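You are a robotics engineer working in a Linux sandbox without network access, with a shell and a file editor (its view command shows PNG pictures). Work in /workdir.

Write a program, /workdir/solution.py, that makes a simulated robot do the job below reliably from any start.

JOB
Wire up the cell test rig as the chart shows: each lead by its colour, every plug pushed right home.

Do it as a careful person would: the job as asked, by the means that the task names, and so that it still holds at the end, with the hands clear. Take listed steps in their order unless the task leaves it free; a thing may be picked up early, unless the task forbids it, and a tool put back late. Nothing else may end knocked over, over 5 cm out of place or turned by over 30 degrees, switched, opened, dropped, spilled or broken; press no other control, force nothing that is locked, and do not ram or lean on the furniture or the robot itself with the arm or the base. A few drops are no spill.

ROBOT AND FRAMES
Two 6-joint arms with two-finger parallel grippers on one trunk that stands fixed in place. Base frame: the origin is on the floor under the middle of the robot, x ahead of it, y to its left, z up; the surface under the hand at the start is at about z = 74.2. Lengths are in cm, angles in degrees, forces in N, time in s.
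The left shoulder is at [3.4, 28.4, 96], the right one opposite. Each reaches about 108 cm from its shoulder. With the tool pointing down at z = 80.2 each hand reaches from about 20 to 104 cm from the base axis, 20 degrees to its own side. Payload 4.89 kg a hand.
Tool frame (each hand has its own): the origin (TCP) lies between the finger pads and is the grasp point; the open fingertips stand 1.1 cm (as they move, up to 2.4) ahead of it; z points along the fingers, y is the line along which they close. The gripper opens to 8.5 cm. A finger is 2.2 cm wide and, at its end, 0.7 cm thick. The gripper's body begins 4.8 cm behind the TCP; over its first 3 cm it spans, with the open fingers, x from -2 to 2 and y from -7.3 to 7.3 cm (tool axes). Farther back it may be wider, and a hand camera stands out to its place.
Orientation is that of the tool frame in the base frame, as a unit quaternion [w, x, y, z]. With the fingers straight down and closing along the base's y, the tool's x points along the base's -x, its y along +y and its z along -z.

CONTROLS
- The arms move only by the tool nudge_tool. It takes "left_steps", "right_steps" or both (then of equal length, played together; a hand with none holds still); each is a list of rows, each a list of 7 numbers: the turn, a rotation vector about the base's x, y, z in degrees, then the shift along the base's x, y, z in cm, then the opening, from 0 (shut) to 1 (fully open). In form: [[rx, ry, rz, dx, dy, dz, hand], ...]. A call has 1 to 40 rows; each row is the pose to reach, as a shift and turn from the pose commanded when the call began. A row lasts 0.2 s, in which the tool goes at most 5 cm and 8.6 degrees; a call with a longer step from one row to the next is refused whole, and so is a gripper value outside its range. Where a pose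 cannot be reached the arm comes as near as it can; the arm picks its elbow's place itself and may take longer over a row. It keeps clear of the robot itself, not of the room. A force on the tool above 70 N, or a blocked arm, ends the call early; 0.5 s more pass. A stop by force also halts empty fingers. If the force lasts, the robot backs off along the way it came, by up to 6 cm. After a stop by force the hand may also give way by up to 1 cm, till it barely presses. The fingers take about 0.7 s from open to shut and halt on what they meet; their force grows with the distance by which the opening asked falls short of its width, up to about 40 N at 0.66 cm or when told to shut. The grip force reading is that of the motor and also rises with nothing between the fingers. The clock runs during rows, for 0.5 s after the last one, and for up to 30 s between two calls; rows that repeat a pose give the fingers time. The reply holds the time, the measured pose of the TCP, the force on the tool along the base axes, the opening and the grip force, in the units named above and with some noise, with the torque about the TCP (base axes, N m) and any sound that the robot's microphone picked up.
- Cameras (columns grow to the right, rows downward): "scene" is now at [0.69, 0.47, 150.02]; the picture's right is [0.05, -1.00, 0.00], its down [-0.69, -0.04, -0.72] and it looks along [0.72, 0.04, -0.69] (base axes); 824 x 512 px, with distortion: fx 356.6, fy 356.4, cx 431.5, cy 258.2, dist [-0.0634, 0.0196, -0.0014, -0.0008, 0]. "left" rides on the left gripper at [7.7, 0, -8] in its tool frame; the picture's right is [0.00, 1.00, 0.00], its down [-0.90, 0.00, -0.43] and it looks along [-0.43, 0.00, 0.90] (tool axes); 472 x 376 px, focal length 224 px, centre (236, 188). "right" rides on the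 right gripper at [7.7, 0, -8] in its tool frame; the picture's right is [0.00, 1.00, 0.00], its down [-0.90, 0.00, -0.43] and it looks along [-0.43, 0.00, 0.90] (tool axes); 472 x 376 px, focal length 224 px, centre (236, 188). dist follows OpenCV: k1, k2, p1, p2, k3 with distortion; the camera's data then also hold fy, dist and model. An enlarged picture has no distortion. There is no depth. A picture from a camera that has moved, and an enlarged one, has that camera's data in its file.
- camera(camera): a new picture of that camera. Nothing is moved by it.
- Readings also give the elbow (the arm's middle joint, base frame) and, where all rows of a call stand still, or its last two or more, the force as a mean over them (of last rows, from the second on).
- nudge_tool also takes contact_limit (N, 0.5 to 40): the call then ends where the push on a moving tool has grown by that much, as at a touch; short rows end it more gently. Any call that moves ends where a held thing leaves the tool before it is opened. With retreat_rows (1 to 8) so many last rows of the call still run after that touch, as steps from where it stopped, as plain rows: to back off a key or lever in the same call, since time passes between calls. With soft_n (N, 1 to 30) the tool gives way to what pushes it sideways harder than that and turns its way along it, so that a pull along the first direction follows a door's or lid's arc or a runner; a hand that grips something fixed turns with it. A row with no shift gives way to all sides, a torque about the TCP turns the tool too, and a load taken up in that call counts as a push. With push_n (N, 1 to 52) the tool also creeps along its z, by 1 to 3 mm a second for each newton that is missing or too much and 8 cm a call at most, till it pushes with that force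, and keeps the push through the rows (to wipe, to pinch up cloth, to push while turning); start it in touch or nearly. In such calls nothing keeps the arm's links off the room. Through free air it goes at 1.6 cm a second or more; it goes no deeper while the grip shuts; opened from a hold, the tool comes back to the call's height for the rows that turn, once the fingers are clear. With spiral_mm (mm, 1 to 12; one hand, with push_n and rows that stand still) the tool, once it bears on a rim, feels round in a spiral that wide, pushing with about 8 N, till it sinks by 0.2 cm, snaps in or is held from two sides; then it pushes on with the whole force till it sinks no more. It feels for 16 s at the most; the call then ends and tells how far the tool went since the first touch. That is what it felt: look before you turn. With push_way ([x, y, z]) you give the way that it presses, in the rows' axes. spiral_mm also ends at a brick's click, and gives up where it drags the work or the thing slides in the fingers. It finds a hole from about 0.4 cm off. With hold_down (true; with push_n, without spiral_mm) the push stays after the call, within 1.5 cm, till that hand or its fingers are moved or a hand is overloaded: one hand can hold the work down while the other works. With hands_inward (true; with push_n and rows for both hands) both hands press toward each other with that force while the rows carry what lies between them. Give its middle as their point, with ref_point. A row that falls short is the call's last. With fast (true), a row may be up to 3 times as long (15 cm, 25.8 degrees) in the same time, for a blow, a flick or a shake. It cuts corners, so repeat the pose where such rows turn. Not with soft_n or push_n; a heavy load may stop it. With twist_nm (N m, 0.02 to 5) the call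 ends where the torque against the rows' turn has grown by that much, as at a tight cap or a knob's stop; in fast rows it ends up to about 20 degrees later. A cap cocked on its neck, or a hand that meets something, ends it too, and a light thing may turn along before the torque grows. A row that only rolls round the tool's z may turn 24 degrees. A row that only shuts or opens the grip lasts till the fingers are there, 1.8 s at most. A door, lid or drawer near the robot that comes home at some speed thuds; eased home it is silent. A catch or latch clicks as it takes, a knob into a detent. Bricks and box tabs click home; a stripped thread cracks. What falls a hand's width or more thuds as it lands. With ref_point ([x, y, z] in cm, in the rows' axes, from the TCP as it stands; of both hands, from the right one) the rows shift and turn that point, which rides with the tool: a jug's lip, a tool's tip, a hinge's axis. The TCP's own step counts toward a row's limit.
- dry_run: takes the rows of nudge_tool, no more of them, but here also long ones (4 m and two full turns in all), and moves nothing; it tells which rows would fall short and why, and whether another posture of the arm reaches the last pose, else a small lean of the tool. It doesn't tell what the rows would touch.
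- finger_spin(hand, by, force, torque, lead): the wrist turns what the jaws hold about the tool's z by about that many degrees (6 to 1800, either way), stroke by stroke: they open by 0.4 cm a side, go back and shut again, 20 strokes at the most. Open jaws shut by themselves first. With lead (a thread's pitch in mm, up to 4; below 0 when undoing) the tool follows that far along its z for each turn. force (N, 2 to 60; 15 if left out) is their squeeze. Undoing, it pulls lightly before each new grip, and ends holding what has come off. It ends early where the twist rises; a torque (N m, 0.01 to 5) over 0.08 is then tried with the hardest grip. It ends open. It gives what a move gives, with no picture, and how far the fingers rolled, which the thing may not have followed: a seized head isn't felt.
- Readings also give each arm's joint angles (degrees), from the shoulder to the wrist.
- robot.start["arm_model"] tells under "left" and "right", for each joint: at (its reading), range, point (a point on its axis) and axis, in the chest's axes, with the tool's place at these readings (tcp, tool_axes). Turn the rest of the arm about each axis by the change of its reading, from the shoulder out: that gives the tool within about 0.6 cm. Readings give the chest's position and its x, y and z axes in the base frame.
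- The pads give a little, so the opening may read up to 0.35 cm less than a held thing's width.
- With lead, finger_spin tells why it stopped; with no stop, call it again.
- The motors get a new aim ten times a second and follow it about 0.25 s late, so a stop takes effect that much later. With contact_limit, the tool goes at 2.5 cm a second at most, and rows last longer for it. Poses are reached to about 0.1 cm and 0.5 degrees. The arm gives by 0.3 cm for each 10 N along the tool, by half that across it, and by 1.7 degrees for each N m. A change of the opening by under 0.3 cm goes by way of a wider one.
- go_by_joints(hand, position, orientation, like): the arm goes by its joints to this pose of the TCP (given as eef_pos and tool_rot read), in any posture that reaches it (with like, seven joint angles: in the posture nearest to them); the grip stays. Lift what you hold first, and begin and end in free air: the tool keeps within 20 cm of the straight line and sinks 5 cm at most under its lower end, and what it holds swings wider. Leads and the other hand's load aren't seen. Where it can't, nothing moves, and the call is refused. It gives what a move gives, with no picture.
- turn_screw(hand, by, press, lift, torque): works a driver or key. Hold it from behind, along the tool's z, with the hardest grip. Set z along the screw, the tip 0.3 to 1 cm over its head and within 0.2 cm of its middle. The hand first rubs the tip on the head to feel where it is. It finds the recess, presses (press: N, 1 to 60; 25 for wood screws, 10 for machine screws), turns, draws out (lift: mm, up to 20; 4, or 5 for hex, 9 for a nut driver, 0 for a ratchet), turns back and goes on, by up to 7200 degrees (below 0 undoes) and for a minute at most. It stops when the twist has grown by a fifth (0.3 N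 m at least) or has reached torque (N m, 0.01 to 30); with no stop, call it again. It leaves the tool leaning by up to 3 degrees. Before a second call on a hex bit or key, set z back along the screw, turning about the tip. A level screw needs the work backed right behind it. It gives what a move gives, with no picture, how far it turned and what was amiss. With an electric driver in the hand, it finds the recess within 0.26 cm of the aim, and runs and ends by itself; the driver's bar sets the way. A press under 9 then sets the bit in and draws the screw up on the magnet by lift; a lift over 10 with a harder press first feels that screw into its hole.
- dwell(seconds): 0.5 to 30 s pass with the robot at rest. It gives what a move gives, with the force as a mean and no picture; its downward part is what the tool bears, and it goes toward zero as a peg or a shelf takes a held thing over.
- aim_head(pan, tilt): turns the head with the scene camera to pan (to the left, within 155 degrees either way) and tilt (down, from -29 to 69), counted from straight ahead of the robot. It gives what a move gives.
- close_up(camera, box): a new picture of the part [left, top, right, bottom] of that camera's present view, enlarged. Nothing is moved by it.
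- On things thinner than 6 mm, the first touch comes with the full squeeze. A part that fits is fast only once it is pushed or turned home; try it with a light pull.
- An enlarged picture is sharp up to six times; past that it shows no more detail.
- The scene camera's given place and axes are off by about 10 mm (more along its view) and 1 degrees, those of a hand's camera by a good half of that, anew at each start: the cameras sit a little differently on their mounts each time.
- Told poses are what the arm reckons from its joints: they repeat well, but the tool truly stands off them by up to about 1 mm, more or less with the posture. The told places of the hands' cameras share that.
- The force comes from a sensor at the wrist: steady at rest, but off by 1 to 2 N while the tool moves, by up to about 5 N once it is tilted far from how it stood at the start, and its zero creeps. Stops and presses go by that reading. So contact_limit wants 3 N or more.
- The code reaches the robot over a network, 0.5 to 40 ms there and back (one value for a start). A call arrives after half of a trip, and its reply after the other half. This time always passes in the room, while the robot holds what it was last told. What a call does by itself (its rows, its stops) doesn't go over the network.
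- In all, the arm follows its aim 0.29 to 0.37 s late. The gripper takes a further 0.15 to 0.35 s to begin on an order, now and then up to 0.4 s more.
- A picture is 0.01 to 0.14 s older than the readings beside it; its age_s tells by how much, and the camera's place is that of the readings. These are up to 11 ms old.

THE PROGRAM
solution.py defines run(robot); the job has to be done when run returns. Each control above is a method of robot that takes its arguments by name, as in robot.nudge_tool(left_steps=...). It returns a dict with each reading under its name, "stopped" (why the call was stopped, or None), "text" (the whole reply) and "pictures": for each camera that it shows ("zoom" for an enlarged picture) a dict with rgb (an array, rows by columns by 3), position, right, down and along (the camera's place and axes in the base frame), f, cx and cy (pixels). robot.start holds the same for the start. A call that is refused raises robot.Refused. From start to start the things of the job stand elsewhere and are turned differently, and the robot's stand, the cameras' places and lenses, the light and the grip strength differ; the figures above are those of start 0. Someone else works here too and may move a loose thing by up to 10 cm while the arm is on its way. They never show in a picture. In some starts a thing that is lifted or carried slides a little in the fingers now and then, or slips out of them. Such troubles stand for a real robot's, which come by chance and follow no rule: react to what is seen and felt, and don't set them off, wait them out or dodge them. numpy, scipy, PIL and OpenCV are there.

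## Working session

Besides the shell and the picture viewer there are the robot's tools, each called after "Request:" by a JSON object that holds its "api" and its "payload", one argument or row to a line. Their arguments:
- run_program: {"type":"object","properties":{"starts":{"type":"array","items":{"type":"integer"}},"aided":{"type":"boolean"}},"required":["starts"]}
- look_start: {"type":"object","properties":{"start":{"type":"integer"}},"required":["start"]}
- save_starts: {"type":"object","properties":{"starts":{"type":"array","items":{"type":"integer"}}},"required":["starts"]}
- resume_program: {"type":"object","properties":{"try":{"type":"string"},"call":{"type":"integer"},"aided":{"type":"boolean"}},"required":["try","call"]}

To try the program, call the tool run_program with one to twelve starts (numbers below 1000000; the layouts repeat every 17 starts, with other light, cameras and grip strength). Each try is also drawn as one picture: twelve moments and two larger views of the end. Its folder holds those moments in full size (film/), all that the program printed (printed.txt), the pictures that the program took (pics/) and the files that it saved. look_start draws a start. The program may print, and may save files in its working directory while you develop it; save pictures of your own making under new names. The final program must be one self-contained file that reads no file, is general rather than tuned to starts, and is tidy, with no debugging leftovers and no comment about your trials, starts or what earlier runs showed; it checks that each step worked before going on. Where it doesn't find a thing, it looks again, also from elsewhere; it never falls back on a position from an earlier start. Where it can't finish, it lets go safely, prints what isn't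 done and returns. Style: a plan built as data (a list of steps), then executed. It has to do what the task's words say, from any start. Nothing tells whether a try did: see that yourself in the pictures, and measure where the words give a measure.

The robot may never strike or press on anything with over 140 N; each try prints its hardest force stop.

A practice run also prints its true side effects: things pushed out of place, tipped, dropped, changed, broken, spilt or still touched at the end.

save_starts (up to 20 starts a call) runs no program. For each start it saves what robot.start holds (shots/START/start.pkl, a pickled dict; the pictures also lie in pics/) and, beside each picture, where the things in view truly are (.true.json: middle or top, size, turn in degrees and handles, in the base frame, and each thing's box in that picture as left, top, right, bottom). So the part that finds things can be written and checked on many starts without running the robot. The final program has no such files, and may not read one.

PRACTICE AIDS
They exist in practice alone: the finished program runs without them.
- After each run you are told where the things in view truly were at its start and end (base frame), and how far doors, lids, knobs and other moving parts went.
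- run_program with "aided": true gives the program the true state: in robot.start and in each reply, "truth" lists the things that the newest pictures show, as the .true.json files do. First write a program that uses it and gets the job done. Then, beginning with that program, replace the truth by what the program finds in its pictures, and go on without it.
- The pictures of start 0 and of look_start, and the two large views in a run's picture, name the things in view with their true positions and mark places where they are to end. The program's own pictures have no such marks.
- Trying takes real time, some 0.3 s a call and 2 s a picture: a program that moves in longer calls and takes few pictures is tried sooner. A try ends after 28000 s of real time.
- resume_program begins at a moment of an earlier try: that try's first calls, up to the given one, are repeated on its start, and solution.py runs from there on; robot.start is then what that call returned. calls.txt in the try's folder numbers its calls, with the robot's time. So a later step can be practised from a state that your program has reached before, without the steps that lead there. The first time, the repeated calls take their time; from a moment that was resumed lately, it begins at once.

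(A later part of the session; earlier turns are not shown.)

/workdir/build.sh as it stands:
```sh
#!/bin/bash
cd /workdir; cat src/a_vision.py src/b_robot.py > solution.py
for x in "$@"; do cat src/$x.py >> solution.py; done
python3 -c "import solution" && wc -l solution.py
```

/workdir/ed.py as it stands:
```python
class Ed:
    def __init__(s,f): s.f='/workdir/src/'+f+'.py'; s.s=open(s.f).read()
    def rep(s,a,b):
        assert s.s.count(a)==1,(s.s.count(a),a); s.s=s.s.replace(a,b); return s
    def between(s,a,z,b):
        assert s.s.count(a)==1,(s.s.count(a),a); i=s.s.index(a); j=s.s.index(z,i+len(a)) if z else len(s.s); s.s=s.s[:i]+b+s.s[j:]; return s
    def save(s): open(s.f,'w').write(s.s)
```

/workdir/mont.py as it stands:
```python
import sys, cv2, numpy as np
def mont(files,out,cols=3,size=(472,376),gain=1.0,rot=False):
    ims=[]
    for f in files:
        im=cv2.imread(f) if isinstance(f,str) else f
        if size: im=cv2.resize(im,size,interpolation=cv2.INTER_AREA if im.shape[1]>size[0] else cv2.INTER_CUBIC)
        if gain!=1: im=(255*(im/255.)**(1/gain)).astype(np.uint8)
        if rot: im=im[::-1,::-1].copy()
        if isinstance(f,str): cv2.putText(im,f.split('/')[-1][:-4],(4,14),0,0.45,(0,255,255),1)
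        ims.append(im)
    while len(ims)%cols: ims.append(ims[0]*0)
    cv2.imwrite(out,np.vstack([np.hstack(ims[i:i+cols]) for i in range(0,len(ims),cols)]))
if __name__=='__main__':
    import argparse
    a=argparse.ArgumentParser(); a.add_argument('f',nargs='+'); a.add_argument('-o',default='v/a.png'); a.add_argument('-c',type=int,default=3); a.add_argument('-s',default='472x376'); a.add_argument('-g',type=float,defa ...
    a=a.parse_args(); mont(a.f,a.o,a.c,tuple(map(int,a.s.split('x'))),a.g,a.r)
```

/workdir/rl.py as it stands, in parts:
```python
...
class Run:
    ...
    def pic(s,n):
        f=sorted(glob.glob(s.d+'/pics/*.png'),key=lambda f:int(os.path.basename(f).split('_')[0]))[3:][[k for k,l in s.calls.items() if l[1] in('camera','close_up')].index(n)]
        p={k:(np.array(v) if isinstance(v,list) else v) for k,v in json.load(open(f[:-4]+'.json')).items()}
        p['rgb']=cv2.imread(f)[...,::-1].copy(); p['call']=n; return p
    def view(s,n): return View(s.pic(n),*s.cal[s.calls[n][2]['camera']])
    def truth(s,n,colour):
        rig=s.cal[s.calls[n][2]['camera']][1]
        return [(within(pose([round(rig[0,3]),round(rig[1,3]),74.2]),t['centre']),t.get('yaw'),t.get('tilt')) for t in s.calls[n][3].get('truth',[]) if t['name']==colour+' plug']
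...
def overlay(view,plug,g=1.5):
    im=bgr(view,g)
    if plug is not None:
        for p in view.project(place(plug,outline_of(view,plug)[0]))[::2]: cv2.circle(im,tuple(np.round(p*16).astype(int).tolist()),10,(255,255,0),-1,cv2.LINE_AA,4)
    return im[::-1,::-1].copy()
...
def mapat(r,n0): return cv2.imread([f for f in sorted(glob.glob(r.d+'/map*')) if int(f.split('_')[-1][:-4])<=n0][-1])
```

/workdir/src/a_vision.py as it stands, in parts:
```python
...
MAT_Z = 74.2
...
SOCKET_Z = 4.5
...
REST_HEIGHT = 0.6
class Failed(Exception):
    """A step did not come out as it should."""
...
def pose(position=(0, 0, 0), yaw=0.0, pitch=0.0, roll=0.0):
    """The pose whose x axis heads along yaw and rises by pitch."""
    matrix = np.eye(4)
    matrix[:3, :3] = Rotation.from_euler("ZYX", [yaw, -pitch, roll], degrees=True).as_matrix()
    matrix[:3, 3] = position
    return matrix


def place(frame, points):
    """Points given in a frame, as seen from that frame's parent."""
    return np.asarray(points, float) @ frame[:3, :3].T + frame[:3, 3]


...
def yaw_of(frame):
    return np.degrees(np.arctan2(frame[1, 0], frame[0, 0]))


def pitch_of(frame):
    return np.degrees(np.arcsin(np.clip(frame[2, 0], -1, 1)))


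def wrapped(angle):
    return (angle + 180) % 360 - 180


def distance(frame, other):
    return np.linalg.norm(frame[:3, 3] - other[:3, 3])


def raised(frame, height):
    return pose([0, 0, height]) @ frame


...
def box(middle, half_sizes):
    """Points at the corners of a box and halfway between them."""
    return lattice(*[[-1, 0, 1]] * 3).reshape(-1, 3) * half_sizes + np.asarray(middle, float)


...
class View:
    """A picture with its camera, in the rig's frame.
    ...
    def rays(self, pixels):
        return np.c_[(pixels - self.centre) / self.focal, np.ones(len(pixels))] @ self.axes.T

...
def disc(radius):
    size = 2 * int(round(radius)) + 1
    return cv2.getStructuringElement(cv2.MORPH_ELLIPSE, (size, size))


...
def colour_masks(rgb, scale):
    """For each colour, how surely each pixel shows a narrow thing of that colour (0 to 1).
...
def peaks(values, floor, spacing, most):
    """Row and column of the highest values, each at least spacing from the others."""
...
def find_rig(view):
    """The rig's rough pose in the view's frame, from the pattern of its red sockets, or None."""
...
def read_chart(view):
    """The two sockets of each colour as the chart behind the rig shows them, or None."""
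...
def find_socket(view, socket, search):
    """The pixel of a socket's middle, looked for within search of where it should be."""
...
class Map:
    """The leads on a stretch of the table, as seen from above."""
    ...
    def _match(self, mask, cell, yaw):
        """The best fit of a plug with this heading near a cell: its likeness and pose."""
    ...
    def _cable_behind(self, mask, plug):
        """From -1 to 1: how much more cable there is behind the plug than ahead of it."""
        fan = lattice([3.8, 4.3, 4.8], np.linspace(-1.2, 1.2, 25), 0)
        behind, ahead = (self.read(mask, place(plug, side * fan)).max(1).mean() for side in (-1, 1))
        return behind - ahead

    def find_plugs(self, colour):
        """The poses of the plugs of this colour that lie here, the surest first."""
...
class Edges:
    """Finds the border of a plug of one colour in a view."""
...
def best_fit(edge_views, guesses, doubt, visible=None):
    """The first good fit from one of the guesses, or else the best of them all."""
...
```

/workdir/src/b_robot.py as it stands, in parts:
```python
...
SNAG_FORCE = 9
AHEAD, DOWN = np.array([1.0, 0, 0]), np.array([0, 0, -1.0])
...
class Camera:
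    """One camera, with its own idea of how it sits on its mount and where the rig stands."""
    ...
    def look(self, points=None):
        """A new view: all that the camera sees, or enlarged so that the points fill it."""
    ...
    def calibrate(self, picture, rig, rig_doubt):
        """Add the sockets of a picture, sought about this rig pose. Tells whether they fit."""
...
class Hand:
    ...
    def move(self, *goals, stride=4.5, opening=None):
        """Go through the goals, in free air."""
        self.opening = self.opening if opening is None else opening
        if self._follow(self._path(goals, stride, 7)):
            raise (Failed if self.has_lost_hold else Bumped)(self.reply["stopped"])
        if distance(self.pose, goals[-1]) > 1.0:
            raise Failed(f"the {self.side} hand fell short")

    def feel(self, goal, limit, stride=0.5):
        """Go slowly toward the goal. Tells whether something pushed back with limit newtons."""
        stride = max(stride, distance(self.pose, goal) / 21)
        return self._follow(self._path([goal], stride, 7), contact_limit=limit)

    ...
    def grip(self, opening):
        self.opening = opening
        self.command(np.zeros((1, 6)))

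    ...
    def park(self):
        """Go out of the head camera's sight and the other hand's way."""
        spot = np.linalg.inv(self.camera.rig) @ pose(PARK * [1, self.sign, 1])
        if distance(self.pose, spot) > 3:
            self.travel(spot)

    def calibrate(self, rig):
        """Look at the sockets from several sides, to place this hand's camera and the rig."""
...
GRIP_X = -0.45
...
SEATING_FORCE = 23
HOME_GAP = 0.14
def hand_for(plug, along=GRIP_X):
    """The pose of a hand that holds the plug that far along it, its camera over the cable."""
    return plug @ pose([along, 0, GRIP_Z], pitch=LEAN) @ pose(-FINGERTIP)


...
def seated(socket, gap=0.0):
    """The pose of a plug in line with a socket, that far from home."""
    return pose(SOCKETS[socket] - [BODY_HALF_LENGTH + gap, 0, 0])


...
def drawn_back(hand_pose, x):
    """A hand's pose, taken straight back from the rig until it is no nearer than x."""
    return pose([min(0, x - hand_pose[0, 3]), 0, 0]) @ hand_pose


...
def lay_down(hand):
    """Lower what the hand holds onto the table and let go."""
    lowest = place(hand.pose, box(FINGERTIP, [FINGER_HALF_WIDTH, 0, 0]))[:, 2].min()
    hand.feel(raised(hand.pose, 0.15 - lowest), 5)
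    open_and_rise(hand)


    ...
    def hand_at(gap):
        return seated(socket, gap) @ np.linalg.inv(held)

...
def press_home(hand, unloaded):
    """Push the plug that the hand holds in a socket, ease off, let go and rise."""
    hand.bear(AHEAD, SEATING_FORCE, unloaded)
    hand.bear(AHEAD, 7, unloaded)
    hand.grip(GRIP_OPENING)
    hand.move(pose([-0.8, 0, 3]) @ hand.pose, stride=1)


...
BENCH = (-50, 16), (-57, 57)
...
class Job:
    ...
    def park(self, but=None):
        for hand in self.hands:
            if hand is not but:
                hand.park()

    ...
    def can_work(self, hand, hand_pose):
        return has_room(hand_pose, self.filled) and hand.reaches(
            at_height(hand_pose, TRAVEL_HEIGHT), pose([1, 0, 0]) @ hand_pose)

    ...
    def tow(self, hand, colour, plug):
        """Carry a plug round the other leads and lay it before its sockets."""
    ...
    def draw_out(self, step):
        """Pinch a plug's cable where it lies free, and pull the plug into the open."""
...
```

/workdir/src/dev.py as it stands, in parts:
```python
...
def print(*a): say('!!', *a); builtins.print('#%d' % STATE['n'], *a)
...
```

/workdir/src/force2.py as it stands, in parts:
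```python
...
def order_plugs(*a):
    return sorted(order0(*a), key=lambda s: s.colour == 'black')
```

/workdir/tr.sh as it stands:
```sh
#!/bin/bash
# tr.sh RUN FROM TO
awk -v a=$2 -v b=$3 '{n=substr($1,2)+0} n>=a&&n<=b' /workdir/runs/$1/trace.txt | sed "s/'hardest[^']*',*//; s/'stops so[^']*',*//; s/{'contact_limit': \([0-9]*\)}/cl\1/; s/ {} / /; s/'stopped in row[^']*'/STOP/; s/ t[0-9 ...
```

View /workdir/v/a.jpg

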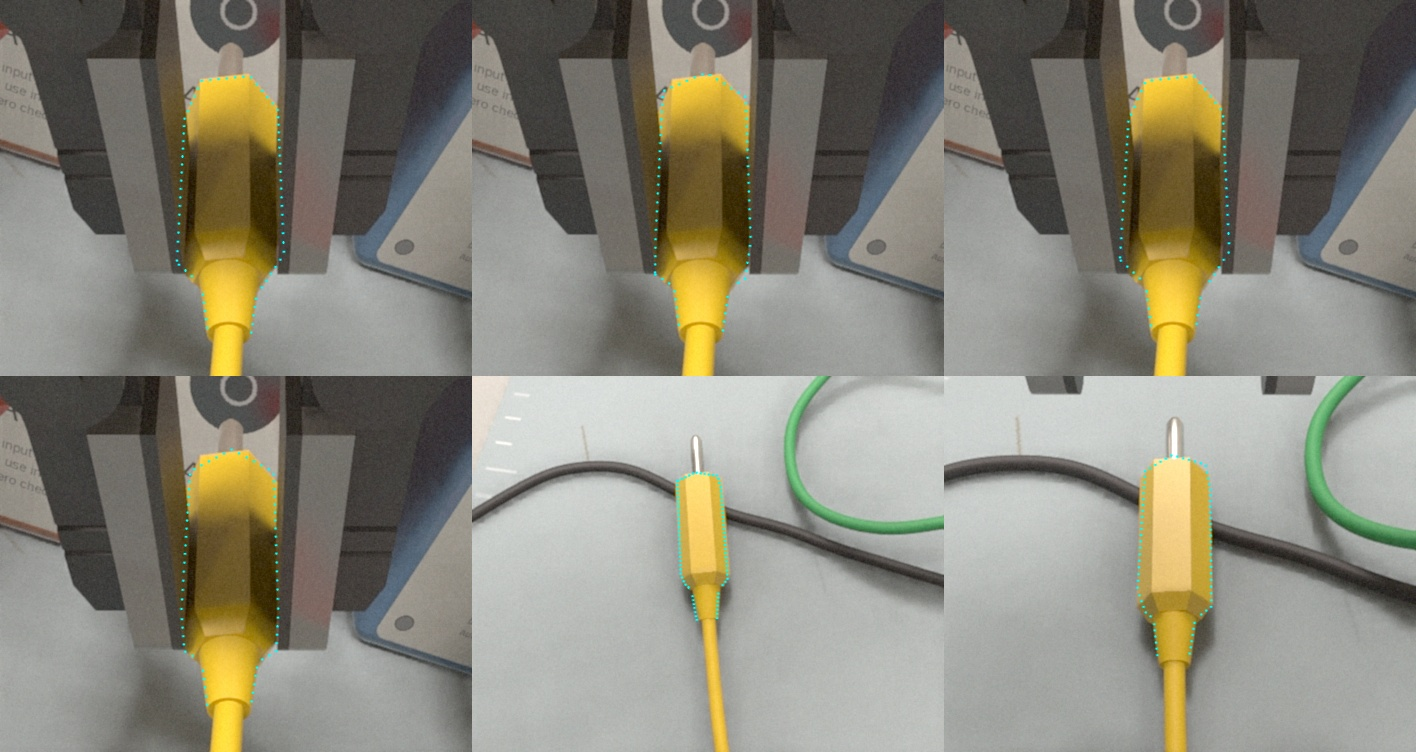

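```bash
cd /workdir && python3 - <<'E'
from ed import Ed
e=Ed('b_robot')
e.rep("""    guesses = [expected @ pose([slide, 0, 0], pitch=pitch, roll=turn) for pitch in (0, 12, -12)
               for slide in (0, 0.5, -0.5, 1, -1) for turn in {roll, -roll}]
""","""    guesses = [expected @ pose([slide, 0, drop], pitch=pitch, roll=turn)
               for drop, pitch in ((0, 0), (-0.35, 5), (0, 12))
               for slide in (0, 0.5, -0.5, 1, -1) for turn in {roll, -roll}]
""").rep("not 6 < pitch_of(hand_at(0)) < 32","not 5 < pitch_of(hand_at(0)) < 22")
e.rep("np.clip(pitch_of(plug), -15, 10)), -0.2)","np.clip(pitch_of(plug), -15, 10)), -0.3)")
e.rep("HOME_GAP = 0.14\n","HOME_GAP = 0.13\nJAMMED_GAP = 0.2\n")
e.between('''def see_home(hand, colour, socket):
''','''# ------------------------------------------------------------------------------''','''def grip_in_socket(hand, socket, gap):
    """Take hold of the plug in a socket. Gives the force that the hand read before."""
    grasp = hand_for(seated(socket, gap), GRIP_X - 0.3)
    hand.move(raised(grasp, 2), stride=2)
    unloaded = hand.force
    hand.feel(grasp, 5)
    hand.grip(0)
    return unloaded


def see_home(hand, colour, socket):
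    """Tells whether a socket holds its plug right home.

    A plug that stands out is pushed again. If it stays out, something is caught in front of it,
    and it is pulled and laid down for a fresh start.
    """
    gap = measure_gap(hand, colour, socket)
    for _ in range(2):
        if gap is not None and gap > HOME_GAP:
            press_home(hand, grip_in_socket(hand, socket, gap))
            gap = measure_gap(hand, colour, socket)
    if gap is None or gap < JAMMED_GAP:
        return gap is not None
    grip_in_socket(hand, socket, gap)
    hand.feel(pose(-3 * AHEAD) @ hand.pose, SEATING_FORCE)
    hand.feel(drawn_back(hand.pose, -13), SNAG_FORCE)
    lay_down(hand)
    return False


''') if False else None
s=e.s; i=s.index('def see_home(hand'); j=s.index('# ------',i)
e.s=s[:i]+'''def grip_in_socket(hand, socket, gap):
    """Take hold of the plug in a socket. Gives the force that the hand read before."""
    grasp = hand_for(seated(socket, gap), GRIP_X - 0.3)
    hand.move(raised(grasp, 2), stride=2)
    unloaded = hand.force
    hand.feel(grasp, 5)
    hand.grip(0)
    return unloaded


def see_home(hand, colour, socket):
    """Tells whether a socket holds its plug right home.

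    A plug that stands out is pushed again. If it stays out, something is caught in front of it,
    and it is pulled and laid down to be put in afresh.
    """
    gap = measure_gap(hand, colour, socket)
    for _ in range(2):
        if gap is not None and gap > HOME_GAP:
            press_home(hand, grip_in_socket(hand, socket, gap))
            gap = measure_gap(hand, colour, socket)
    if gap is None or gap < JAMMED_GAP:
        return gap is not None
    grip_in_socket(hand, socket, gap)
    hand.feel(pose(-3 * AHEAD) @ hand.pose, SEATING_FORCE)
    hand.feel(drawn_back(hand.pose, -13), SNAG_FORCE)
    lay_down(hand)
    return False


'''+s[j:]
e.rep('''raise Failed(f"socket {step.socket + 1} is empty")''','''raise Failed(f"no plug is home in socket {step.socket + 1}")''')
e.rep('''                if all(distance(plug, known) > 2 for known in self.loose[step.colour]):
                    if self.can_work(hand, hand_for(plug)):
                        self.tow(hand, step.colour, plug)
                    else:
                        self.park()
                        self.draw_out(step._replace(plug=plug))
                    return
        raise Failed("a plug is nowhere to be seen")
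''','''                if all(distance(plug, known) > 2 for known in self.loose[step.colour]):
                    self.uncover(hand, step._replace(plug=plug))
                    return
        raise Failed("a plug is nowhere to be seen")

    def uncover(self, hand, step):
        """Get a hidden plug into the open, by its cable and by its body in turn."""
        if self.setbacks % 2 and self.can_work(hand, hand_for(step.plug)):
            self.tow(hand, step.colour, step.plug)
        else:
            self.park()
            self.draw_out(step)
''')
e.save()
E
cat > src/force3.py <<'E'


# pretends that one green and one black plug are jammed
FAKE = Counter(); gap0 = measure_gap
def measure_gap(hand, colour, socket):
    g = gap0(hand, colour, socket); FAKE[socket] += 1
    return 0.25 if socket in (1, 9) and FAKE[socket] <= 3 else g
E
./build.sh dev force3
```

```text
1476 solution.py
```

Request:
{"api": "run_program", "payload": {
  "starts": [3,7],
  "aided": true
}}

```text
start 3: the program ran to its end; ended at 1024 s after 606 calls; force stops 0; side effects: none; picture: runs/013_start3/film.png
truly, at the start (base frame, cm): yellow lead middle [61.3, 20.1, 74.4]; yellow plug middle [72.6, 22.0, 74.8], turned -100.0 degrees; yellow plug middle [71.3, 14.5, 74.8], turned -100.0 degrees; green lead middle [61.8, 7.6, 74.5]; green plug middle [73.4, 10.2, 74.8], turned -96.0 degrees; green plug middle [71.7, 2.4, 74.9], turned -96.0 degrees; black lead middle [69.7, -2.6, 74.4]; black plug middle [82.0, 7.2, 74.8], turned -89.0 degrees; black plug middle [82.5, -11.6, 74.8], turned -88.0 degrees; red lead middle [59.9, -13.6, 74.4]; red plug middle [70.5, -9.4, 74.9], turned -88.0 degrees; red plug middle [70.8, -17.0, 74.8], turned -88.0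 degrees; blue lead middle [64.3, -26.0, 74.5]; blue plug middle [75.4, -23.4, 74.8], turned -96.0 degrees; blue plug middle [74.6, -31.0, 74.8], turned -96.0 degrees
truly, at the end (base frame, cm): yellow lead middle [79.4, -12.4, 77.5]; yellow plug middle [87.6, -14.0, 78.7], turned -91.0 degrees; yellow plug middle [87.6, -21.0, 78.7], turned -91.0 degrees; green lead middle [77.2, 12.7, 76.4]; green plug middle [87.7, 16.0, 78.7], turned -90.0 degrees; green plug middle [87.6, 9.0, 78.7], turned -90.0 degrees; black lead middle [78.8, -2.0, 77.5]; black plug middle [87.6, 1.0, 78.7], turned -90.0 degrees; black plug middle [77.6, -12.6, 75.1], turned -19.0 degrees; red lead middle [77.6, -7.3, 75.9]; red plug middle [87.6, -3.0, 78.7], turned -90.0 degrees; red plug middle [87.6, -10.0, 78.6], turned -90.0 degrees; blue lead middle [78.1, 10.7, 77.3]; blue plug middle [87.6, 5.0, 78.7], turned 90.0 degrees; blue plug middle [87.7, 20.0, 78.7], turned 90.0 degrees
#165 plug, black lead: no plug is home in socket 10
#300 plug, green lead: no plug is home in socket 2
#386 plug, black lead: the plug is not where it was seen
#394 plug, black lead: the plug is not where it was seen
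#401 draw_out, black lead: the cable is not where it was seen
#470 plug, black lead: the plug is not where it was seen
#479 plug, black lead: the plug is not where it was seen
#490 draw_out, black lead: the fingers came down on something
#501 plug, green lead: another lead lies too close to the plug
#575 search, black lead: the fingers came down on something
#583 plug, black lead: the plug is not where it was seen
#586 draw_out, black lead: no hand can get at the cable
#606 Not done, or not confirmed: the black plug in socket 5 from the left, the black plug in socket 10 from the left.

start 7: the program ran to its end; ended at 37 s after 36 calls; force stops 0; side effects: none; picture: runs/013_start7/film.png
truly, at the start (base frame, cm): yellow lead middle [53.4, 22.1, 74.5]; yellow plug middle [63.7, 27.0, 74.8], turned -84.0 degrees; yellow plug middle [64.5, 19.5, 74.8], turned -84.0 degrees; green lead middle [51.7, 1.9, 74.5]; green plug middle [62.8, 5.0, 74.8], turned -94.0 degrees; green plug middle [62.3, -2.6, 74.8], turned -94.0 degrees; black lead middle [56.3, -9.2, 74.5]; black plug middle [68.2, 1.0, 74.8], turned -86.0 degrees; black plug middle [69.5, -17.7, 74.8], turned -86.0 degrees; red lead middle [48.1, -23.7, 74.4]; red plug middle [56.2, -15.6, 74.8], turned -64.0 degrees; red plug middle [59.5, -22.5, 74.8], turned -65.0 degrees; blue lead middle [58.5, -33.8, 74.5]; blue plug middle [69.9, -35.2, 74.8], turned -116.0 degrees; blue plug middle [66.5, -42.0, 74.8], turned -116.0 degrees
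truly, at the end (base frame, cm): yellow lead middle [53.4, 22.1, 74.5]; yellow plug middle [63.7, 27.0, 74.8], turned -84.0 degrees; yellow plug middle [64.5, 19.5, 74.8], turned -84.0 degrees; green lead middle [51.7, 1.9, 74.5]; green plug middle [62.8, 5.0, 74.8], turned -94.0 degrees; green plug middle [62.3, -2.6, 74.8], turned -94.0 degrees; black lead middle [56.3, -9.2, 74.5]; black plug middle [68.2, 1.0, 74.8], turned -86.0 degrees; black plug middle [69.5, -17.7, 74.8], turned -86.0 degrees; red lead middle [48.1, -23.7, 74.4]; red plug middle [56.2, -15.6, 74.8], turned -64.0 degrees; red plug middle [59.5, -22.5, 74.8], turned -65.0 degrees; blue lead middle [58.5, -33.8, 74.5]; blue plug middle [69.9, -35.2, 74.8], turned -116.0 degrees; blue plug middle [66.5, -42.0, 74.8], turned -116.0 degrees
#35 Cannot go on: the right camera does not see the rig
#36 Not done, or not confirmed: the red plug in socket 6 from the left, the red plug in socket 7 from the left, the green plug in socket 2 from the left, the green plug in socket 3 from the left, the blue plug in socket 1 from the left, the blue plug in socket 4 from the left, the yellow plug in socket 8 from the left, the yellow plug in socket 9 from the left, the black plug in socket 5 from the left, the black plug in socket 10 from the left.
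```

```bash
cd /workdir; ls runs/013_start7/pics/*.png | xargs -n1 basename | tr '\n' ' '; grep -E 'STEP|PLAN|!!' runs/013_start3/trace.txt | grep -i -E 'bla' | cut -c1-110 | head -30; python3 - <<'E'
from rl import *
fs=sorted(glob.glob('runs/013_start7/pics/*right.png'))[1:4]
r=Run('013_start3'); ns=[n for n,l in r.calls.items() if l[1]=='close_up']
ims=[cv2.imread(f)[::-1,::-1].copy() for f in fs]+[mapat(r,170)[60:460,380:900],mapat(r,385)[60:460,380:900],overlay(r.view(386),None)]
mont(ims,'v/a.jpg')
E
```

```text
000_left.png 000_right.png 000_scene.png 005_scene.png 006_zoom.png 007_zoom.png 009_left.png 013_left.png 016_left.png 019_left.png 023_left.png 026_left.png 029_left.png 033_right.png 036_right.png 038_right.png 040_right.png #50 t48 PLAN p:red5 p:red6 p:bla9 p:bla4 b:yel p:yel7 p:yel8 p:gre1 p:gre2 b:blu p:blu0 p:blu3
#78 t95 PLAN p:red6 p:bla9 p:bla4 b:yel p:yel7 p:yel8 p:gre1 p:gre2 b:blu p:blu0 p:blu3
#108 t142 STEP plug black 9 [-6.60 -8.60 0.60 y3.0 p0.0]
#165 t238 !! plug, black lead: no plug is home in socket 10
#168 t242 PLAN p:bla4 b:yel p:yel7 p:yel8 p:gre1 b:blu p:blu0 p:blu3 p:bla9 p:gre2
#168 t242 STEP plug black 4 [-7.30 10.30 0.60 y24.0 p0.0]
#197 t287 PLAN b:yel p:yel7 p:yel8 p:gre1 b:blu p:blu0 p:blu3 p:bla9 p:gre2
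#216 t337 PLAN p:yel7 p:gre1 b:blu p:blu0 p:blu3 p:bla9 p:gre2 p:yel8
#244 t390 PLAN p:gre1 b:blu p:blu0 p:blu3 p:bla9 p:gre2 p:yel8
#303 t486 PLAN p:gre1 b:blu p:blu0 p:blu3 p:bla9 p:yel8 p:gre2
#352 t593 PLAN p:blu3 p:bla9 p:blu0 p:yel8 p:gre2
#381 t646 PLAN p:bla9 p:blu0 p:yel8 p:gre2
#381 t646 STEP plug black 9 [-12.90 -7.70 0.60 y-135.0 p-0.0]
#386 t654 !! plug, black lead: the plug is not where it was seen
#389 t660 PLAN p:bla9 p:blu0 p:yel8 p:gre2
#389 t660 STEP plug black 9 [-12.90 -7.70 0.60 y-135.0 p-0.0]
#394 t668 !! plug, black lead: the plug is not where it was seen
#397 t674 PLAN d:bla p:bla9 p:yel8 p:blu0 p:gre2
#397 t674 STEP draw_out black None [-12.90 -7.70 0.60 y-135.0 p-0.0]
#401 t680 !! draw_out, black lead: the cable is not where it was seen
#404 t685 PLAN p:blu0 p:yel8 p:gre2 s:bla
#465 t790 PLAN p:bla9 p:gre2
#465 t790 STEP plug black 9 [-13.10 -9.20 0.60 y-138.0 p-0.0]
#470 t798 !! plug, black lead: the plug is not where it was seen
#473 t803 PLAN p:bla9 p:gre2
#473 t803 STEP plug black 9 [-13.10 -9.20 0.60 y-141.0 p-0.0]
#479 t812 !! plug, black lead: the plug is not where it was seen
#483 t819 PLAN d:bla p:bla9 p:gre2
#483 t819 STEP draw_out black None [-13.10 -9.20 0.60 y-141.0 p-0.0]
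#490 t831 !! draw_out, black lead: the fingers came down on something
```

View /workdir/v/a.jpg

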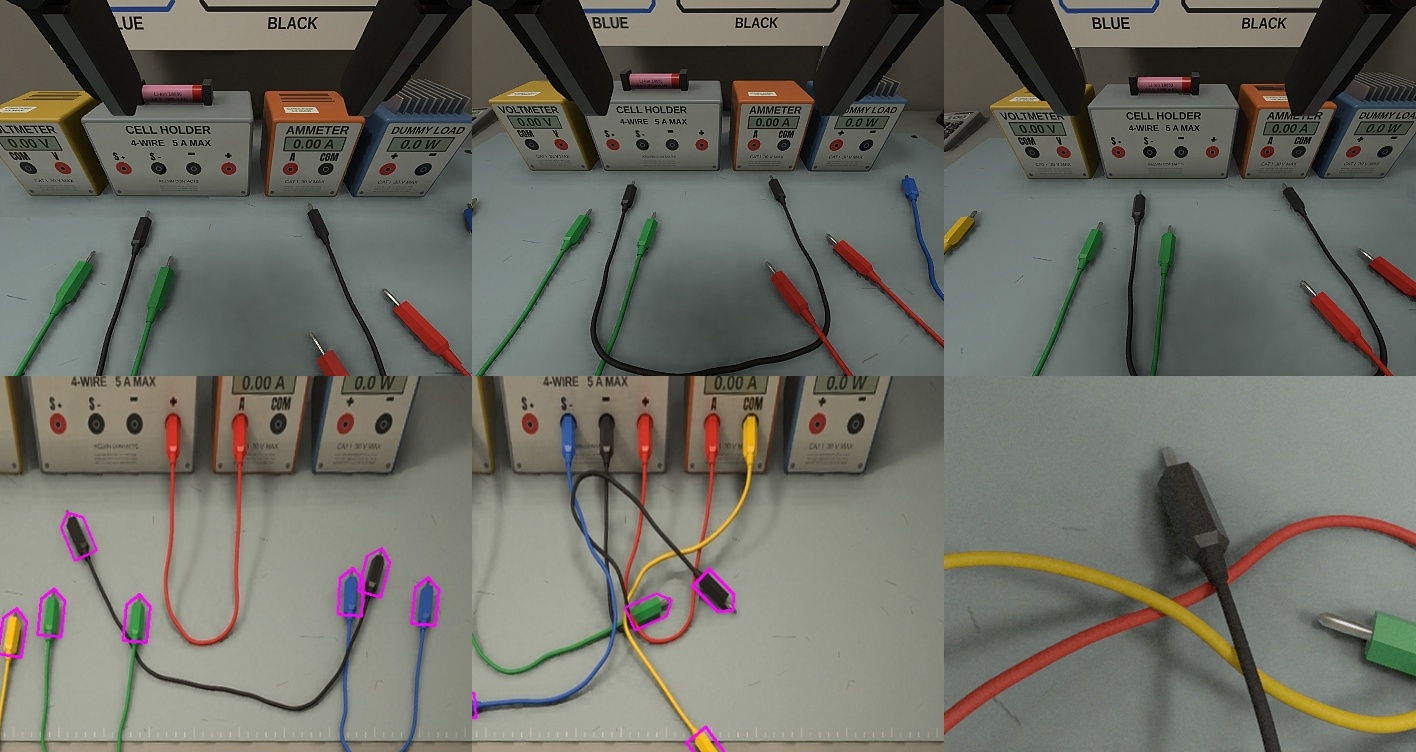

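```bash
cd /workdir && cat > t10.py <<'E'
from rl import *
r=Run('013_start7'); ns=[n for n,l in r.calls.items() if l[1] in('camera','close_up')]
rig=pose([0,0,MAT_Z]); rough=rig@find_rig(View(r.pic(ns[1]),np.zeros(6),rig)); print(rough[:3,3],yaw_of(rough))
for n in [ns[3]]+ns[-4:]:
    p=r.pic(n); v=View(p,np.zeros(6),rough); f=find_rig(v)
    scale=-v.focal*v.axes[2,2]/v.eye[2]; red=(colour_masks(v.rgb,scale)['red']>.6).astype(np.uint8)
    _,_,st,c=cv2.connectedComponentsWithStats(red); a=st[:,4]/scale**2; rays=v.rays(c); sp=v.eye+rays*(SOCKET_Z-v.eye[2])/rays[:,2:]
    print(n,round(scale,1),None if f is None else (f[:3,3],yaw_of(f)),sorted([(round(s[1],1),round(s[0],1),round(x,1)) for s,x in zip(sp.tolist(),a.tolist()) if abs(s[0])<6 and x>.1]))
E
python3 t10.py
```

```text
[74.02 -9.09 74.35] 0.06920488662402244
8 6.8 (array([-0.24,  0.67, -0.3 ]), np.float64(0.20911133991929132)) [(-17.0, -0.6, 2.7), (-15.5, 4.6, 0.5), (-6.1, -0.6, 2.8), (0.3, -2.2, 3735.5), (0.8, -0.7, 2.7), (12.5, -0.7, 2.7), (19.3, -0.7, 2.7)]
29 6.8 None [(-19.3, 1.3, 3.4), (-16.1, 4.5, 0.1), (-6.9, 1.4, 3.4), (0.3, -2.2, 3747.6), (1.1, 1.4, 3.3), (14.6, 1.5, 3.3), (22.5, 1.5, 3.2)]
31 6.8 None [(-19.3, 2.1, 2.7), (-6.9, 2.1, 2.7), (1.0, 2.2, 2.6), (14.6, 2.3, 2.6), (22.5, 2.3, 2.6)]
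33 6.8 None [(-19.9, 1.6, 2.9), (-15.7, 2.9, 0.1), (-7.5, 1.7, 2.9), (0.4, 1.8, 2.8), (13.9, 1.9, 2.8), (21.8, 1.9, 2.9)]
35 6.8 None [(-18.6, 1.7, 2.9), (-6.3, 1.8, 2.8), (1.6, 1.9, 2.7), (15.2, 2.0, 2.8), (23.1, 2.0, 2.7)]
```

```bash
cd /workdir && grep -h -E '^#[0-9]+ t[0-9]+ (left|right) \[' runs/0{09,10}_*/trace.txt | cut -d' ' -f3- | sed 's/\] \[[78].*p[-0.]*\]/]/' | tr -s ' ' | paste - - | cut -c1-200
```

```text
left [ 0.23 -0.09 0.1 0.01 0.15 -0.79] [10, 7, 6, 8, 6, 8, 6]	right [-0.01 -0.5 -0.08 0.23 0.08 -0.19] [10, 7, 6, 8, 6, 7, 5]
left [-0.63 0.58 -0.23 -0.21 -0.08 0.46] [10, 7, 6, 8, 6, 7, 6]	right [-0. 0.21 0.67 -0.22 -0.27 0.35] [10, 7, 6, 8, 6, 7, 5]
left [-0.96 -0.25 0.05 0.21 -0.21 0.11] [10, 7, 6, 8, 6, 8, 6]	right [ 0.03 0.04 0.3 -0.15 0.05 0.26] [10, 7, 6, 8, 6, 7, 5]
left [-0.3 0.27 0.06 -0.83 0.54 0.32] [10, 7, 6, 8, 6, 8, 6]	right [-0.03 -0.46 -0.22 0.44 0.27 0.06] [10, 7, 6, 8, 6, 7, 5]
left [-0.5 0.26 0.19 0.2 -0.01 0.07] [10, 7, 6, 8, 6, 7, 6]	right [ 0.01 0.09 -0.08 0.2 -0.58 2.24] [4, 6, 8, 5, 7, 5]
left [ 0.3 -0.11 -0.28 -0.72 -0.21 -0.15] [10, 7, 6, 8, 6, 8, 6]	right [-0.28 -0.66 -0.34 -0.45 -0.15 0.79] [10, 7, 7, 8, 5, 7, 5]
left [ 0.83 -0.22 0.26 0.23 -0.22 0.3 ] [10, 7, 7, 8, 6, 7, 6]	right [ 0.47 0.34 -0.4 -0.45 0.07 -0.1 ] [10, 7, 6, 8, 6, 7, 5]
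left [-0.11 -0.14 -0.2 -0.06 0.19 1.1 ] [10, 7, 7, 8, 6, 7, 6]	right [-0.11 -0.34 0.06 0.14 0.32 -0.43] [10, 7, 6, 8, 6, 7, 5]
left [ 0.16 -0.04 0.09 -0.03 0.04 -0.74] [10, 7, 6, 8, 6, 8, 6]	right [-0.06 -0.52 -0.04 0.25 0.05 -0.15] [10, 7, 6, 8, 6, 7, 5]
left [-0.17 0.21 -0.15 0.51 0.19 0.99] [10, 7, 7, 8, 6, 7, 6]	right [-0.52 -0.14 -0.11 -0.33 -0.49 1.19] [10, 7, 7, 8, 5, 7, 5]
left [ 0.14 -0.34 -0.57 0.2 0.06 0.88] [10, 7, 7, 8, 6, 7, 6]	right [ 0.46 0.15 0.1 0.13 0.01 -1.01] [10, 7, 6, 8, 6, 8, 6]
left [-0.04 -0.42 -0.04 0.23 -0.24 0.14] [10, 7, 6, 8, 6, 8, 6]	right [-0.64 0.59 -0.32 -0.22 0.12 -1.26] [10, 7, 6, 8, 6, 8, 6]
left [-0.24 -0.38 -0.35 0.24 0.13 -1.12] [10, 7, 6, 8, 6, 8, 6]	right [ 0.66 0.24 -0.16 0.24 -0.33 0.39] [10, 7, 6, 8, 6, 7, 5]
left [-0.45 -0.4 -0.48 0.06 0.87 -1.15] [10, 7, 6, 9, 6, 8, 6]	right [-0.6 0.12 -0.11 -0.3 -0.45 0.78] [10, 7, 6, 8, 6, 7, 5]
left [ 0.58 0.47 0.59 0.07 0.14 -0.18] [10, 7, 6, 8, 6, 7, 6]	right [-0.32 -0.29 -0.21 0.26 -0.69 -0.38] [10, 7, 6, 8, 6, 7, 5]
left [ 0.28 -0.06 0.06 0.23 0.46 0.84] [10, 7, 7, 8, 6, 7, 6]	right [ 0.22 -0.23 -0.3 -0. 0.14 0.11] [10, 7, 6, 8, 6, 7, 5]
left [-0.16 -0.45 -0.27 -0.07 -0.76 -0.02] [10, 7, 6, 8, 6, 8, 6]	right [-0.15 -0.19 0.18 0.34 -0.36 0.84] [10, 7, 6, 8, 6, 7, 5]
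```

```bash
cd /workdir && python3 - <<'E'
from ed import Ed
Ed('a_vision').rep("(area > 0.15) & (area < 4)","(area > 0.15) & (area < 6)").rep("- 1) > 0.12:","- 1) > 0.3:").rep(".min(1).max() < 0.7:",".min(1).max() < 0.8:").save()
e=Ed('b_robot')
e.rep("find_socket(view, socket, 1.3)","find_socket(view, socket, 1.8)")
e.between("        spots = [(-4, -2, 13","        for x, y, z, yaw, pitch in spots","""        # The views from afar come first; they settle the rig's place before the hand goes near.
        spots = [(-9, 5, 12, 0, 38), (-3, 14, 19, 0, -5), (-4, 16, 13, 0, 20), (-6, 8, 14, 40, 20),
                 (-6, 0, 14, -40, 20), (-4, -2, 13, 0, 20)]
""").save()
E
cat > t11.py <<'E'
# calibration under large made-up mount errors
from rl import *
import multiprocessing as mp
cv2.setNumThreads(1)
def tell(p,true,fake):
    told=np.array([p['right'],p['down'],p['along']]).T; A=told@Rotation.from_rotvec(true[:3],degrees=True).as_matrix(); eye=p['position']+told@true[3:]
    T=A@Rotation.from_rotvec(fake[:3],degrees=True).as_matrix().T
    return dict(p,right=T[:,0],down=T[:,1],along=T[:,2],position=eye-T@fake[3:])
def job(d):
    r=Run(d); rng=np.random.default_rng(int(d.split('start')[1])); out=[]
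    ns=lambda cam:[n for n,l in r.calls.items() if l[1] in('camera','close_up') and l[2]['camera']==cam]
    class R: start={'pictures':{k:None for k in('scene','left','right')}}
    for side in('left','right'):
        hf=rng.choice([-1,1],6)*rng.uniform(.3,1,6)*[2.2,2.2,2.2,2,2,4]; ho,hc=[tell(r.pic(n),r.cal['scene'][0],hf) for n in ns('scene')[1:3]]
        rig=pose([0,0,MAT_Z]); f=find_rig(View(ho,np.zeros(6),rig))
        if f is None: out.append((d[-11:],'HEAD',hf)); continue
        rough=rig@f; chart=read_chart(View(hc,np.zeros(6),rough)); H=Camera(R,'scene'); H.rig=r.cal['left'][1]; hok=H.calibrate(ho,rough,.001)
        fake=rng.choice([-1,1],6)*np.r_[rng.uniform(0,1,5),1]*[1.4,1.4,1.4,1.2,1.2,3.0]; true,trig=r.cal[side]
        P=[tell(r.pic(n),true,fake) for n in ns(side)[:7]]; c=Camera(R,side); c.rig=rough; f=find_rig(View(P[0],c.mount,rough))
        if f is None or not c.calibrate(P[0],rough@f,3.): out.append((d[-11:],side,'FIRST',f is None,fake,rough[:3,3]-trig[:3,3])); continue
        errs=[distance(rough,trig),distance(c.rig,trig)]
        for i in (3,5,6,4,2,1): c.calibrate(P[i],c.rig,3.); errs.append(distance(c.rig,trig))
        out.append((d[-11:],side[0],bool(chart),bool(hok),''.join('%x'%len(s[1]) for s in c.sightings),np.array(errs)[[0,1,2,3,7]].round(1),round(fake[5])))
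    return out
if __name__=='__main__':
    for o in sum(mp.Pool(2).map(job,sorted(glob.glob('/workdir/runs/010_*'))),[]): print(*o)
E
export OMP_NUM_THREADS=1 OPENBLAS_NUM_THREADS=1; python3 t11.py
```

```text
/010_start0 l True True a866677 [4.8 3.  1.2 0.1 0. ] -3
/010_start0 r True True a875667 [2.  2.6 1.1 0.3 0. ] 3
/010_start1 l True True a876677 [5.6 2.6 0.7 0.2 0. ] 3
/010_start1 r True True a875667 [7.3 3.2 0.9 0.5 0. ] -3
010_start10 l True True a886667 [2.8 2.9 1.3 1.2 0. ] -3
010_start10 r True True a875667 [4.4 2.8 1.2 0.8 0. ] -3
010_start13 l True True a876677 [5.3 3.3 1.  0.2 0. ] 3
010_start13 r True True a875577 [3.8 2.7 0.9 0.6 0. ] 3
010_start14 left FIRST True [ 0.91  1.03  0.56  0.61  0.27 -3.  ] [-0.47  1.86  3.66]
010_start14 r True True a886667 [6.1 3.  1.2 1.2 0. ] -3
010_start15 left FIRST True [-0.78  1.32 -0.03  1.07 -0.47  3.  ] [ 0.34  4.67 -3.52]
010_start15 right FIRST True [ 1.12 -0.36  0.94  0.09 -0.3  -3.  ] [-0.25 -2.04  5.23]
010_start16 l True True a886667 [2.  2.8 1.1 0.1 0. ] 3
010_start16 r True True a875667 [6.1 2.9 1.  0.1 0. ] 3
/010_start2 l True True aa397a9 [5.  3.  3.2 0.6 0.1] -3
/010_start2 r True True a855667 [5.7 3.4 1.1 0.8 0. ] -3
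/010_start5 l True True a866667 [3.9 3.1 0.9 0.2 0. ] -3
/010_start5 r True True a875667 [3.5 2.6 0.8 0.4 0. ] 3
/010_start6 l True True a876677 [5.4 3.1 1.2 0.3 0. ] 3
/010_start6 r True True a875667 [5.4 3.3 0.6 0.5 0. ] -3
/010_start9 l True True a886667 [2.8 3.1 1.3 1.  0. ] -3
/010_start9 r True True a875667 [3.9 3.2 0.9 0.6 0. ] 3
```

```bash
cd /workdir && python3 - <<'E'
from ed import Ed
Ed('a_vision').rep("(area > 0.15) & (area < 6)","(area > 0.15) & (area < 9)").between("""        along = (left - right) / np.ptp(offsets)
""","""            return pose(origin, np""","""        along = (left - right) / np.ptp(offsets)
        stretch = np.linalg.norm(along)
        if along[1] < 0.7 * stretch or not 0.6 < stretch < 1.6:
            continue
        origin = right - offsets[-1] * along
        expected = origin + offsets[:, None] * along
        if np.linalg.norm(expected[:, None] - spots, axis=2).min(1).max() < 0.7 * stretch:
            origin = view.eye + (origin - view.eye) / stretch - [0, 0, SOCKET_Z]
""").save()
E
export OMP_NUM_THREADS=1 OPENBLAS_NUM_THREADS=1; python3 t11.py | grep -v 'True True a8'; cat > t12.py <<'E'
# close-view candidates at failed pick-ups
from rl import *
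for d,ns in (('013_start3',(386,470,583)),('011_start1',(544,713,731))):
    r=Run(d)
    for n in ns:
        c='blue' if n>700 else 'black'; v=r.view(n); t=min(r.truth(n,c),key=lambda t:t[0][2]); x,y,_=t[0]
        m=Map([v],(x-10,x+10),(y-10,y+10)); own=m.masks[c]; maybe=np.maximum(own,.35*m.masks['cable']); k=disc(6).astype(np.float32)
        print(d,n,t)
        for cell in peaks(cv2.filter2D(own,-1,k/k.sum()),.6,20,3):
            s,p=max([m._match(maybe,cell,a) for a in range(0,360,6)],key=lambda f:f[0]+.1*m._cable_behind(own,f[1])); print('    ',p[:2,3],round(yaw_of(p)),round(float(s),2),round(float(m._cable_behind(own,p)),2))
E
python3 t12.py
```

```text
010_start15 right FIRST True [ 1.12 -0.36  0.94  0.09 -0.3  -3.  ] [-0.25 -2.04  5.23]
/010_start2 l True True aa397a9 [5.  3.  3.2 0.6 0.1] -3
013_start3 386 (array([-13.5,  -7.8,   1. ]), -29.0, 72)
     [-13.2  -8.2] -138 0.55 0.73
     [-13.2  -8.2] -138 0.55 0.73
     [-13.4  -0.6] 60 0.46 0.28
013_start3 470 (array([-13.4,  -9.1,   1.1]), -34.0, 71)
     [-13.2  -9.7] -144 0.46 0.99
     [-13.   -9.6] -144 0.44 0.74
     [-11.4  -4.3] 18 0.38 0.37
013_start3 583 (array([-11.4,  -9.6,   0.9]), -19.0, 79)
     [-11.2  -9.8] -102 0.52 1.0
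     [-11.2  -9.8] -102 0.51 1.0
     [-10.9  -9.5] -96 0.48 0.98
011_start1 544 (array([-10.6,  -0.7,   1. ]), -154.0, 76)
     [-10.2  -0.8] -72 0.41 1.0
     [-11.5   0.5] 12 0.42 0.46
     [-10.2  -0.7] -72 0.41 1.0
011_start1 713 (array([-6.2, -0.7,  1.1]), -124.0, 106)
     [-6.8 -0.2] -24 0.81 1.0
     [-11.9   6.4] 90 0.38 0.83
011_start1 731 (array([-6.2, -0.7,  1.1]), -124.0, 106)
     [-6.8 -0.2] -24 0.81 1.0
     [-6.8 -0.2] -24 0.82 1.0
     [-11.8   6.4] 90 0.38 0.96
```

```bash
cd /workdir && python3 - <<'E'
from ed import Ed
Ed('a_vision').rep("def find_plugs(self, colour):","def find_plugs(self, colour, least_likeness=0.63):").rep("if likeness > 0.63 and","if likeness > least_likeness and").save()
e=Ed('b_robot')
e.between("""    seen = [plug for plug in near.find_plugs(colour) if""","""    if share < 0.42:""","""    seen = next((plug for plug in near.find_plugs(colour, 0.45) if distance(plug, expected) < 3
                 and abs(wrapped(yaw_of(plug) - yaw_of(expected))) < 40), None)
    if seen is None:
        raise Failed("the plug is not where it was seen")
    hand.move(raised(hand_for(seen), 5.5))
    low = hand.camera.look(place(seen, box([0, 0, 0], [4, 2.5, 1])))
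    changes = [pose([0, 0.4, 0]), pose([0, -0.4, 0]), pose([0.5, 0, 0]), pose([-0.3, 0, 0.6]),
               pose([0, 0, 0.4], pitch=-18), pose([-0.3, 0, 0.4], pitch=15)]
    plug, share = best_fit([Edges(view, colour, seen[:3, 3]) for view in (high, low)],
                           [seen, expected] + [seen @ change for change in changes],
                           [0.4, 0.3, 0.3, 4, 4, 8])
""")
e.rep("""    if plug[2, 3] > REST_HEIGHT + 0.35:
        resting = raised(pose(plug[:3, 3], yaw_of(plug), np.clip(pitch_of(plug), -15, 10)), -0.3)
""","""    if plug[2, 3] > REST_HEIGHT + 0.35 or abs(pitch_of(plug)) > 8:
        resting = pose([*plug[:2, 3], max(plug[2, 3] - 0.3, REST_HEIGHT)], yaw_of(plug),
                       np.clip(pitch_of(plug), -15, 10))
""")
e.rep('''            total += min(crowds[colour, i] for i in taken)
''','''            total += min(crowds[colour, i] for i in taken) + HALF * (len(risks) == 1)
''')
e.save()
E
cat > t13.py <<'E'
import rl
from rl import *
for d in sorted(glob.glob('/workdir/runs/0[01][09]_*')):
    if d.endswith('009_start10'): continue
    r=Run(d); chart=[l for l in r.log if l[1]=='chart'][0][3]; l=[l for l in r.log if l[1]=='survey'][0]
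    m=Map([r.view(n) for n in l[2]],*BENCH); out=[]
    for h in (0,.08,.2):
        rl.HALF=h; s=' '.join(s.colour[0].upper() if s.socket is None else {'black':'k'}.get(s.colour,s.colour[0])+str(s.socket) for s in order_plugs(chart,set(),l[3]['loose'],m)); out.append(s if not out or s!=last else '='); last=s
    print(d.split('start')[1],' | '.join(out))
E
python3 t13.py
```

```text
12 r6 k9 k4 g1 g2 r5 Y y7 y8 B b0 b3 | r5 r6 k9 k4 g1 g2 Y y7 y8 B b0 b3 | =
3 r5 r6 k9 k4 Y y7 y8 g1 g2 B b0 b3 | = | =
4 r6 g2 g1 k9 k4 r5 Y y7 y8 B b0 b3 | g2 g1 r5 r6 k9 k4 Y y7 y8 B b0 b3 | =
7 r5 k9 k4 g1 g2 r6 Y y7 y8 B b0 b3 | r5 r6 k9 k4 g1 g2 Y y7 y8 B b0 b3 | =
8 k4 r5 r6 k9 g2 g1 Y y7 y8 B b0 b3 | = | r5 r6 k4 k9 g2 g1 Y y7 y8 B b0 b3
0 k9 k4 g2 r5 g1 r6 Y y7 y8 B b0 b3 | k9 k4 r5 r6 g2 g1 Y y7 y8 B b0 b3 | =
1 r6 k9 k4 g2 r5 g1 Y y7 y8 B b0 b3 | r5 r6 k9 k4 g2 g1 Y y7 y8 B b0 b3 | =
10 g1 g2 r5 r6 k4 B b0 b3 k9 Y y7 y8 | g1 g2 r5 r6 k9 k4 B b0 b3 Y y7 y8 | =
13 r5 r6 k9 k4 g2 g1 Y y7 y8 B b0 b3 | = | =
14 r6 k9 k4 r5 g2 g1 Y y7 y8 B b0 b3 | r5 r6 k9 k4 g2 g1 Y y7 y8 B b0 b3 | =
15 r5 r6 k9 k4 g2 g1 B b0 b3 Y y7 y8 | = | =
16 r6 k9 k4 r5 g2 g1 Y y7 y8 B b0 b3 | r5 r6 k9 k4 g2 g1 Y y7 y8 B b0 b3 | =
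2 r6 k9 k4 r5 g2 g1 Y y7 y8 B b0 b3 | r5 r6 k9 k4 g2 g1 Y y7 y8 B b0 b3 | =
5 k9 k4 g2 r5 r6 g1 Y y7 y8 B b0 b3 | k9 k4 g2 g1 r5 r6 Y y7 y8 B b0 b3 | =
6 k9 k4 g2 r5 g1 r6 Y y7 y8 B b0 b3 | k9 k4 g2 g1 r5 r6 Y y7 y8 B b0 b3 | =
9 r5 k9 k4 r6 g2 g1 Y y7 y8 B b0 b3 | k9 k4 g2 g1 r5 r6 Y y7 y8 B b0 b3 | =
```

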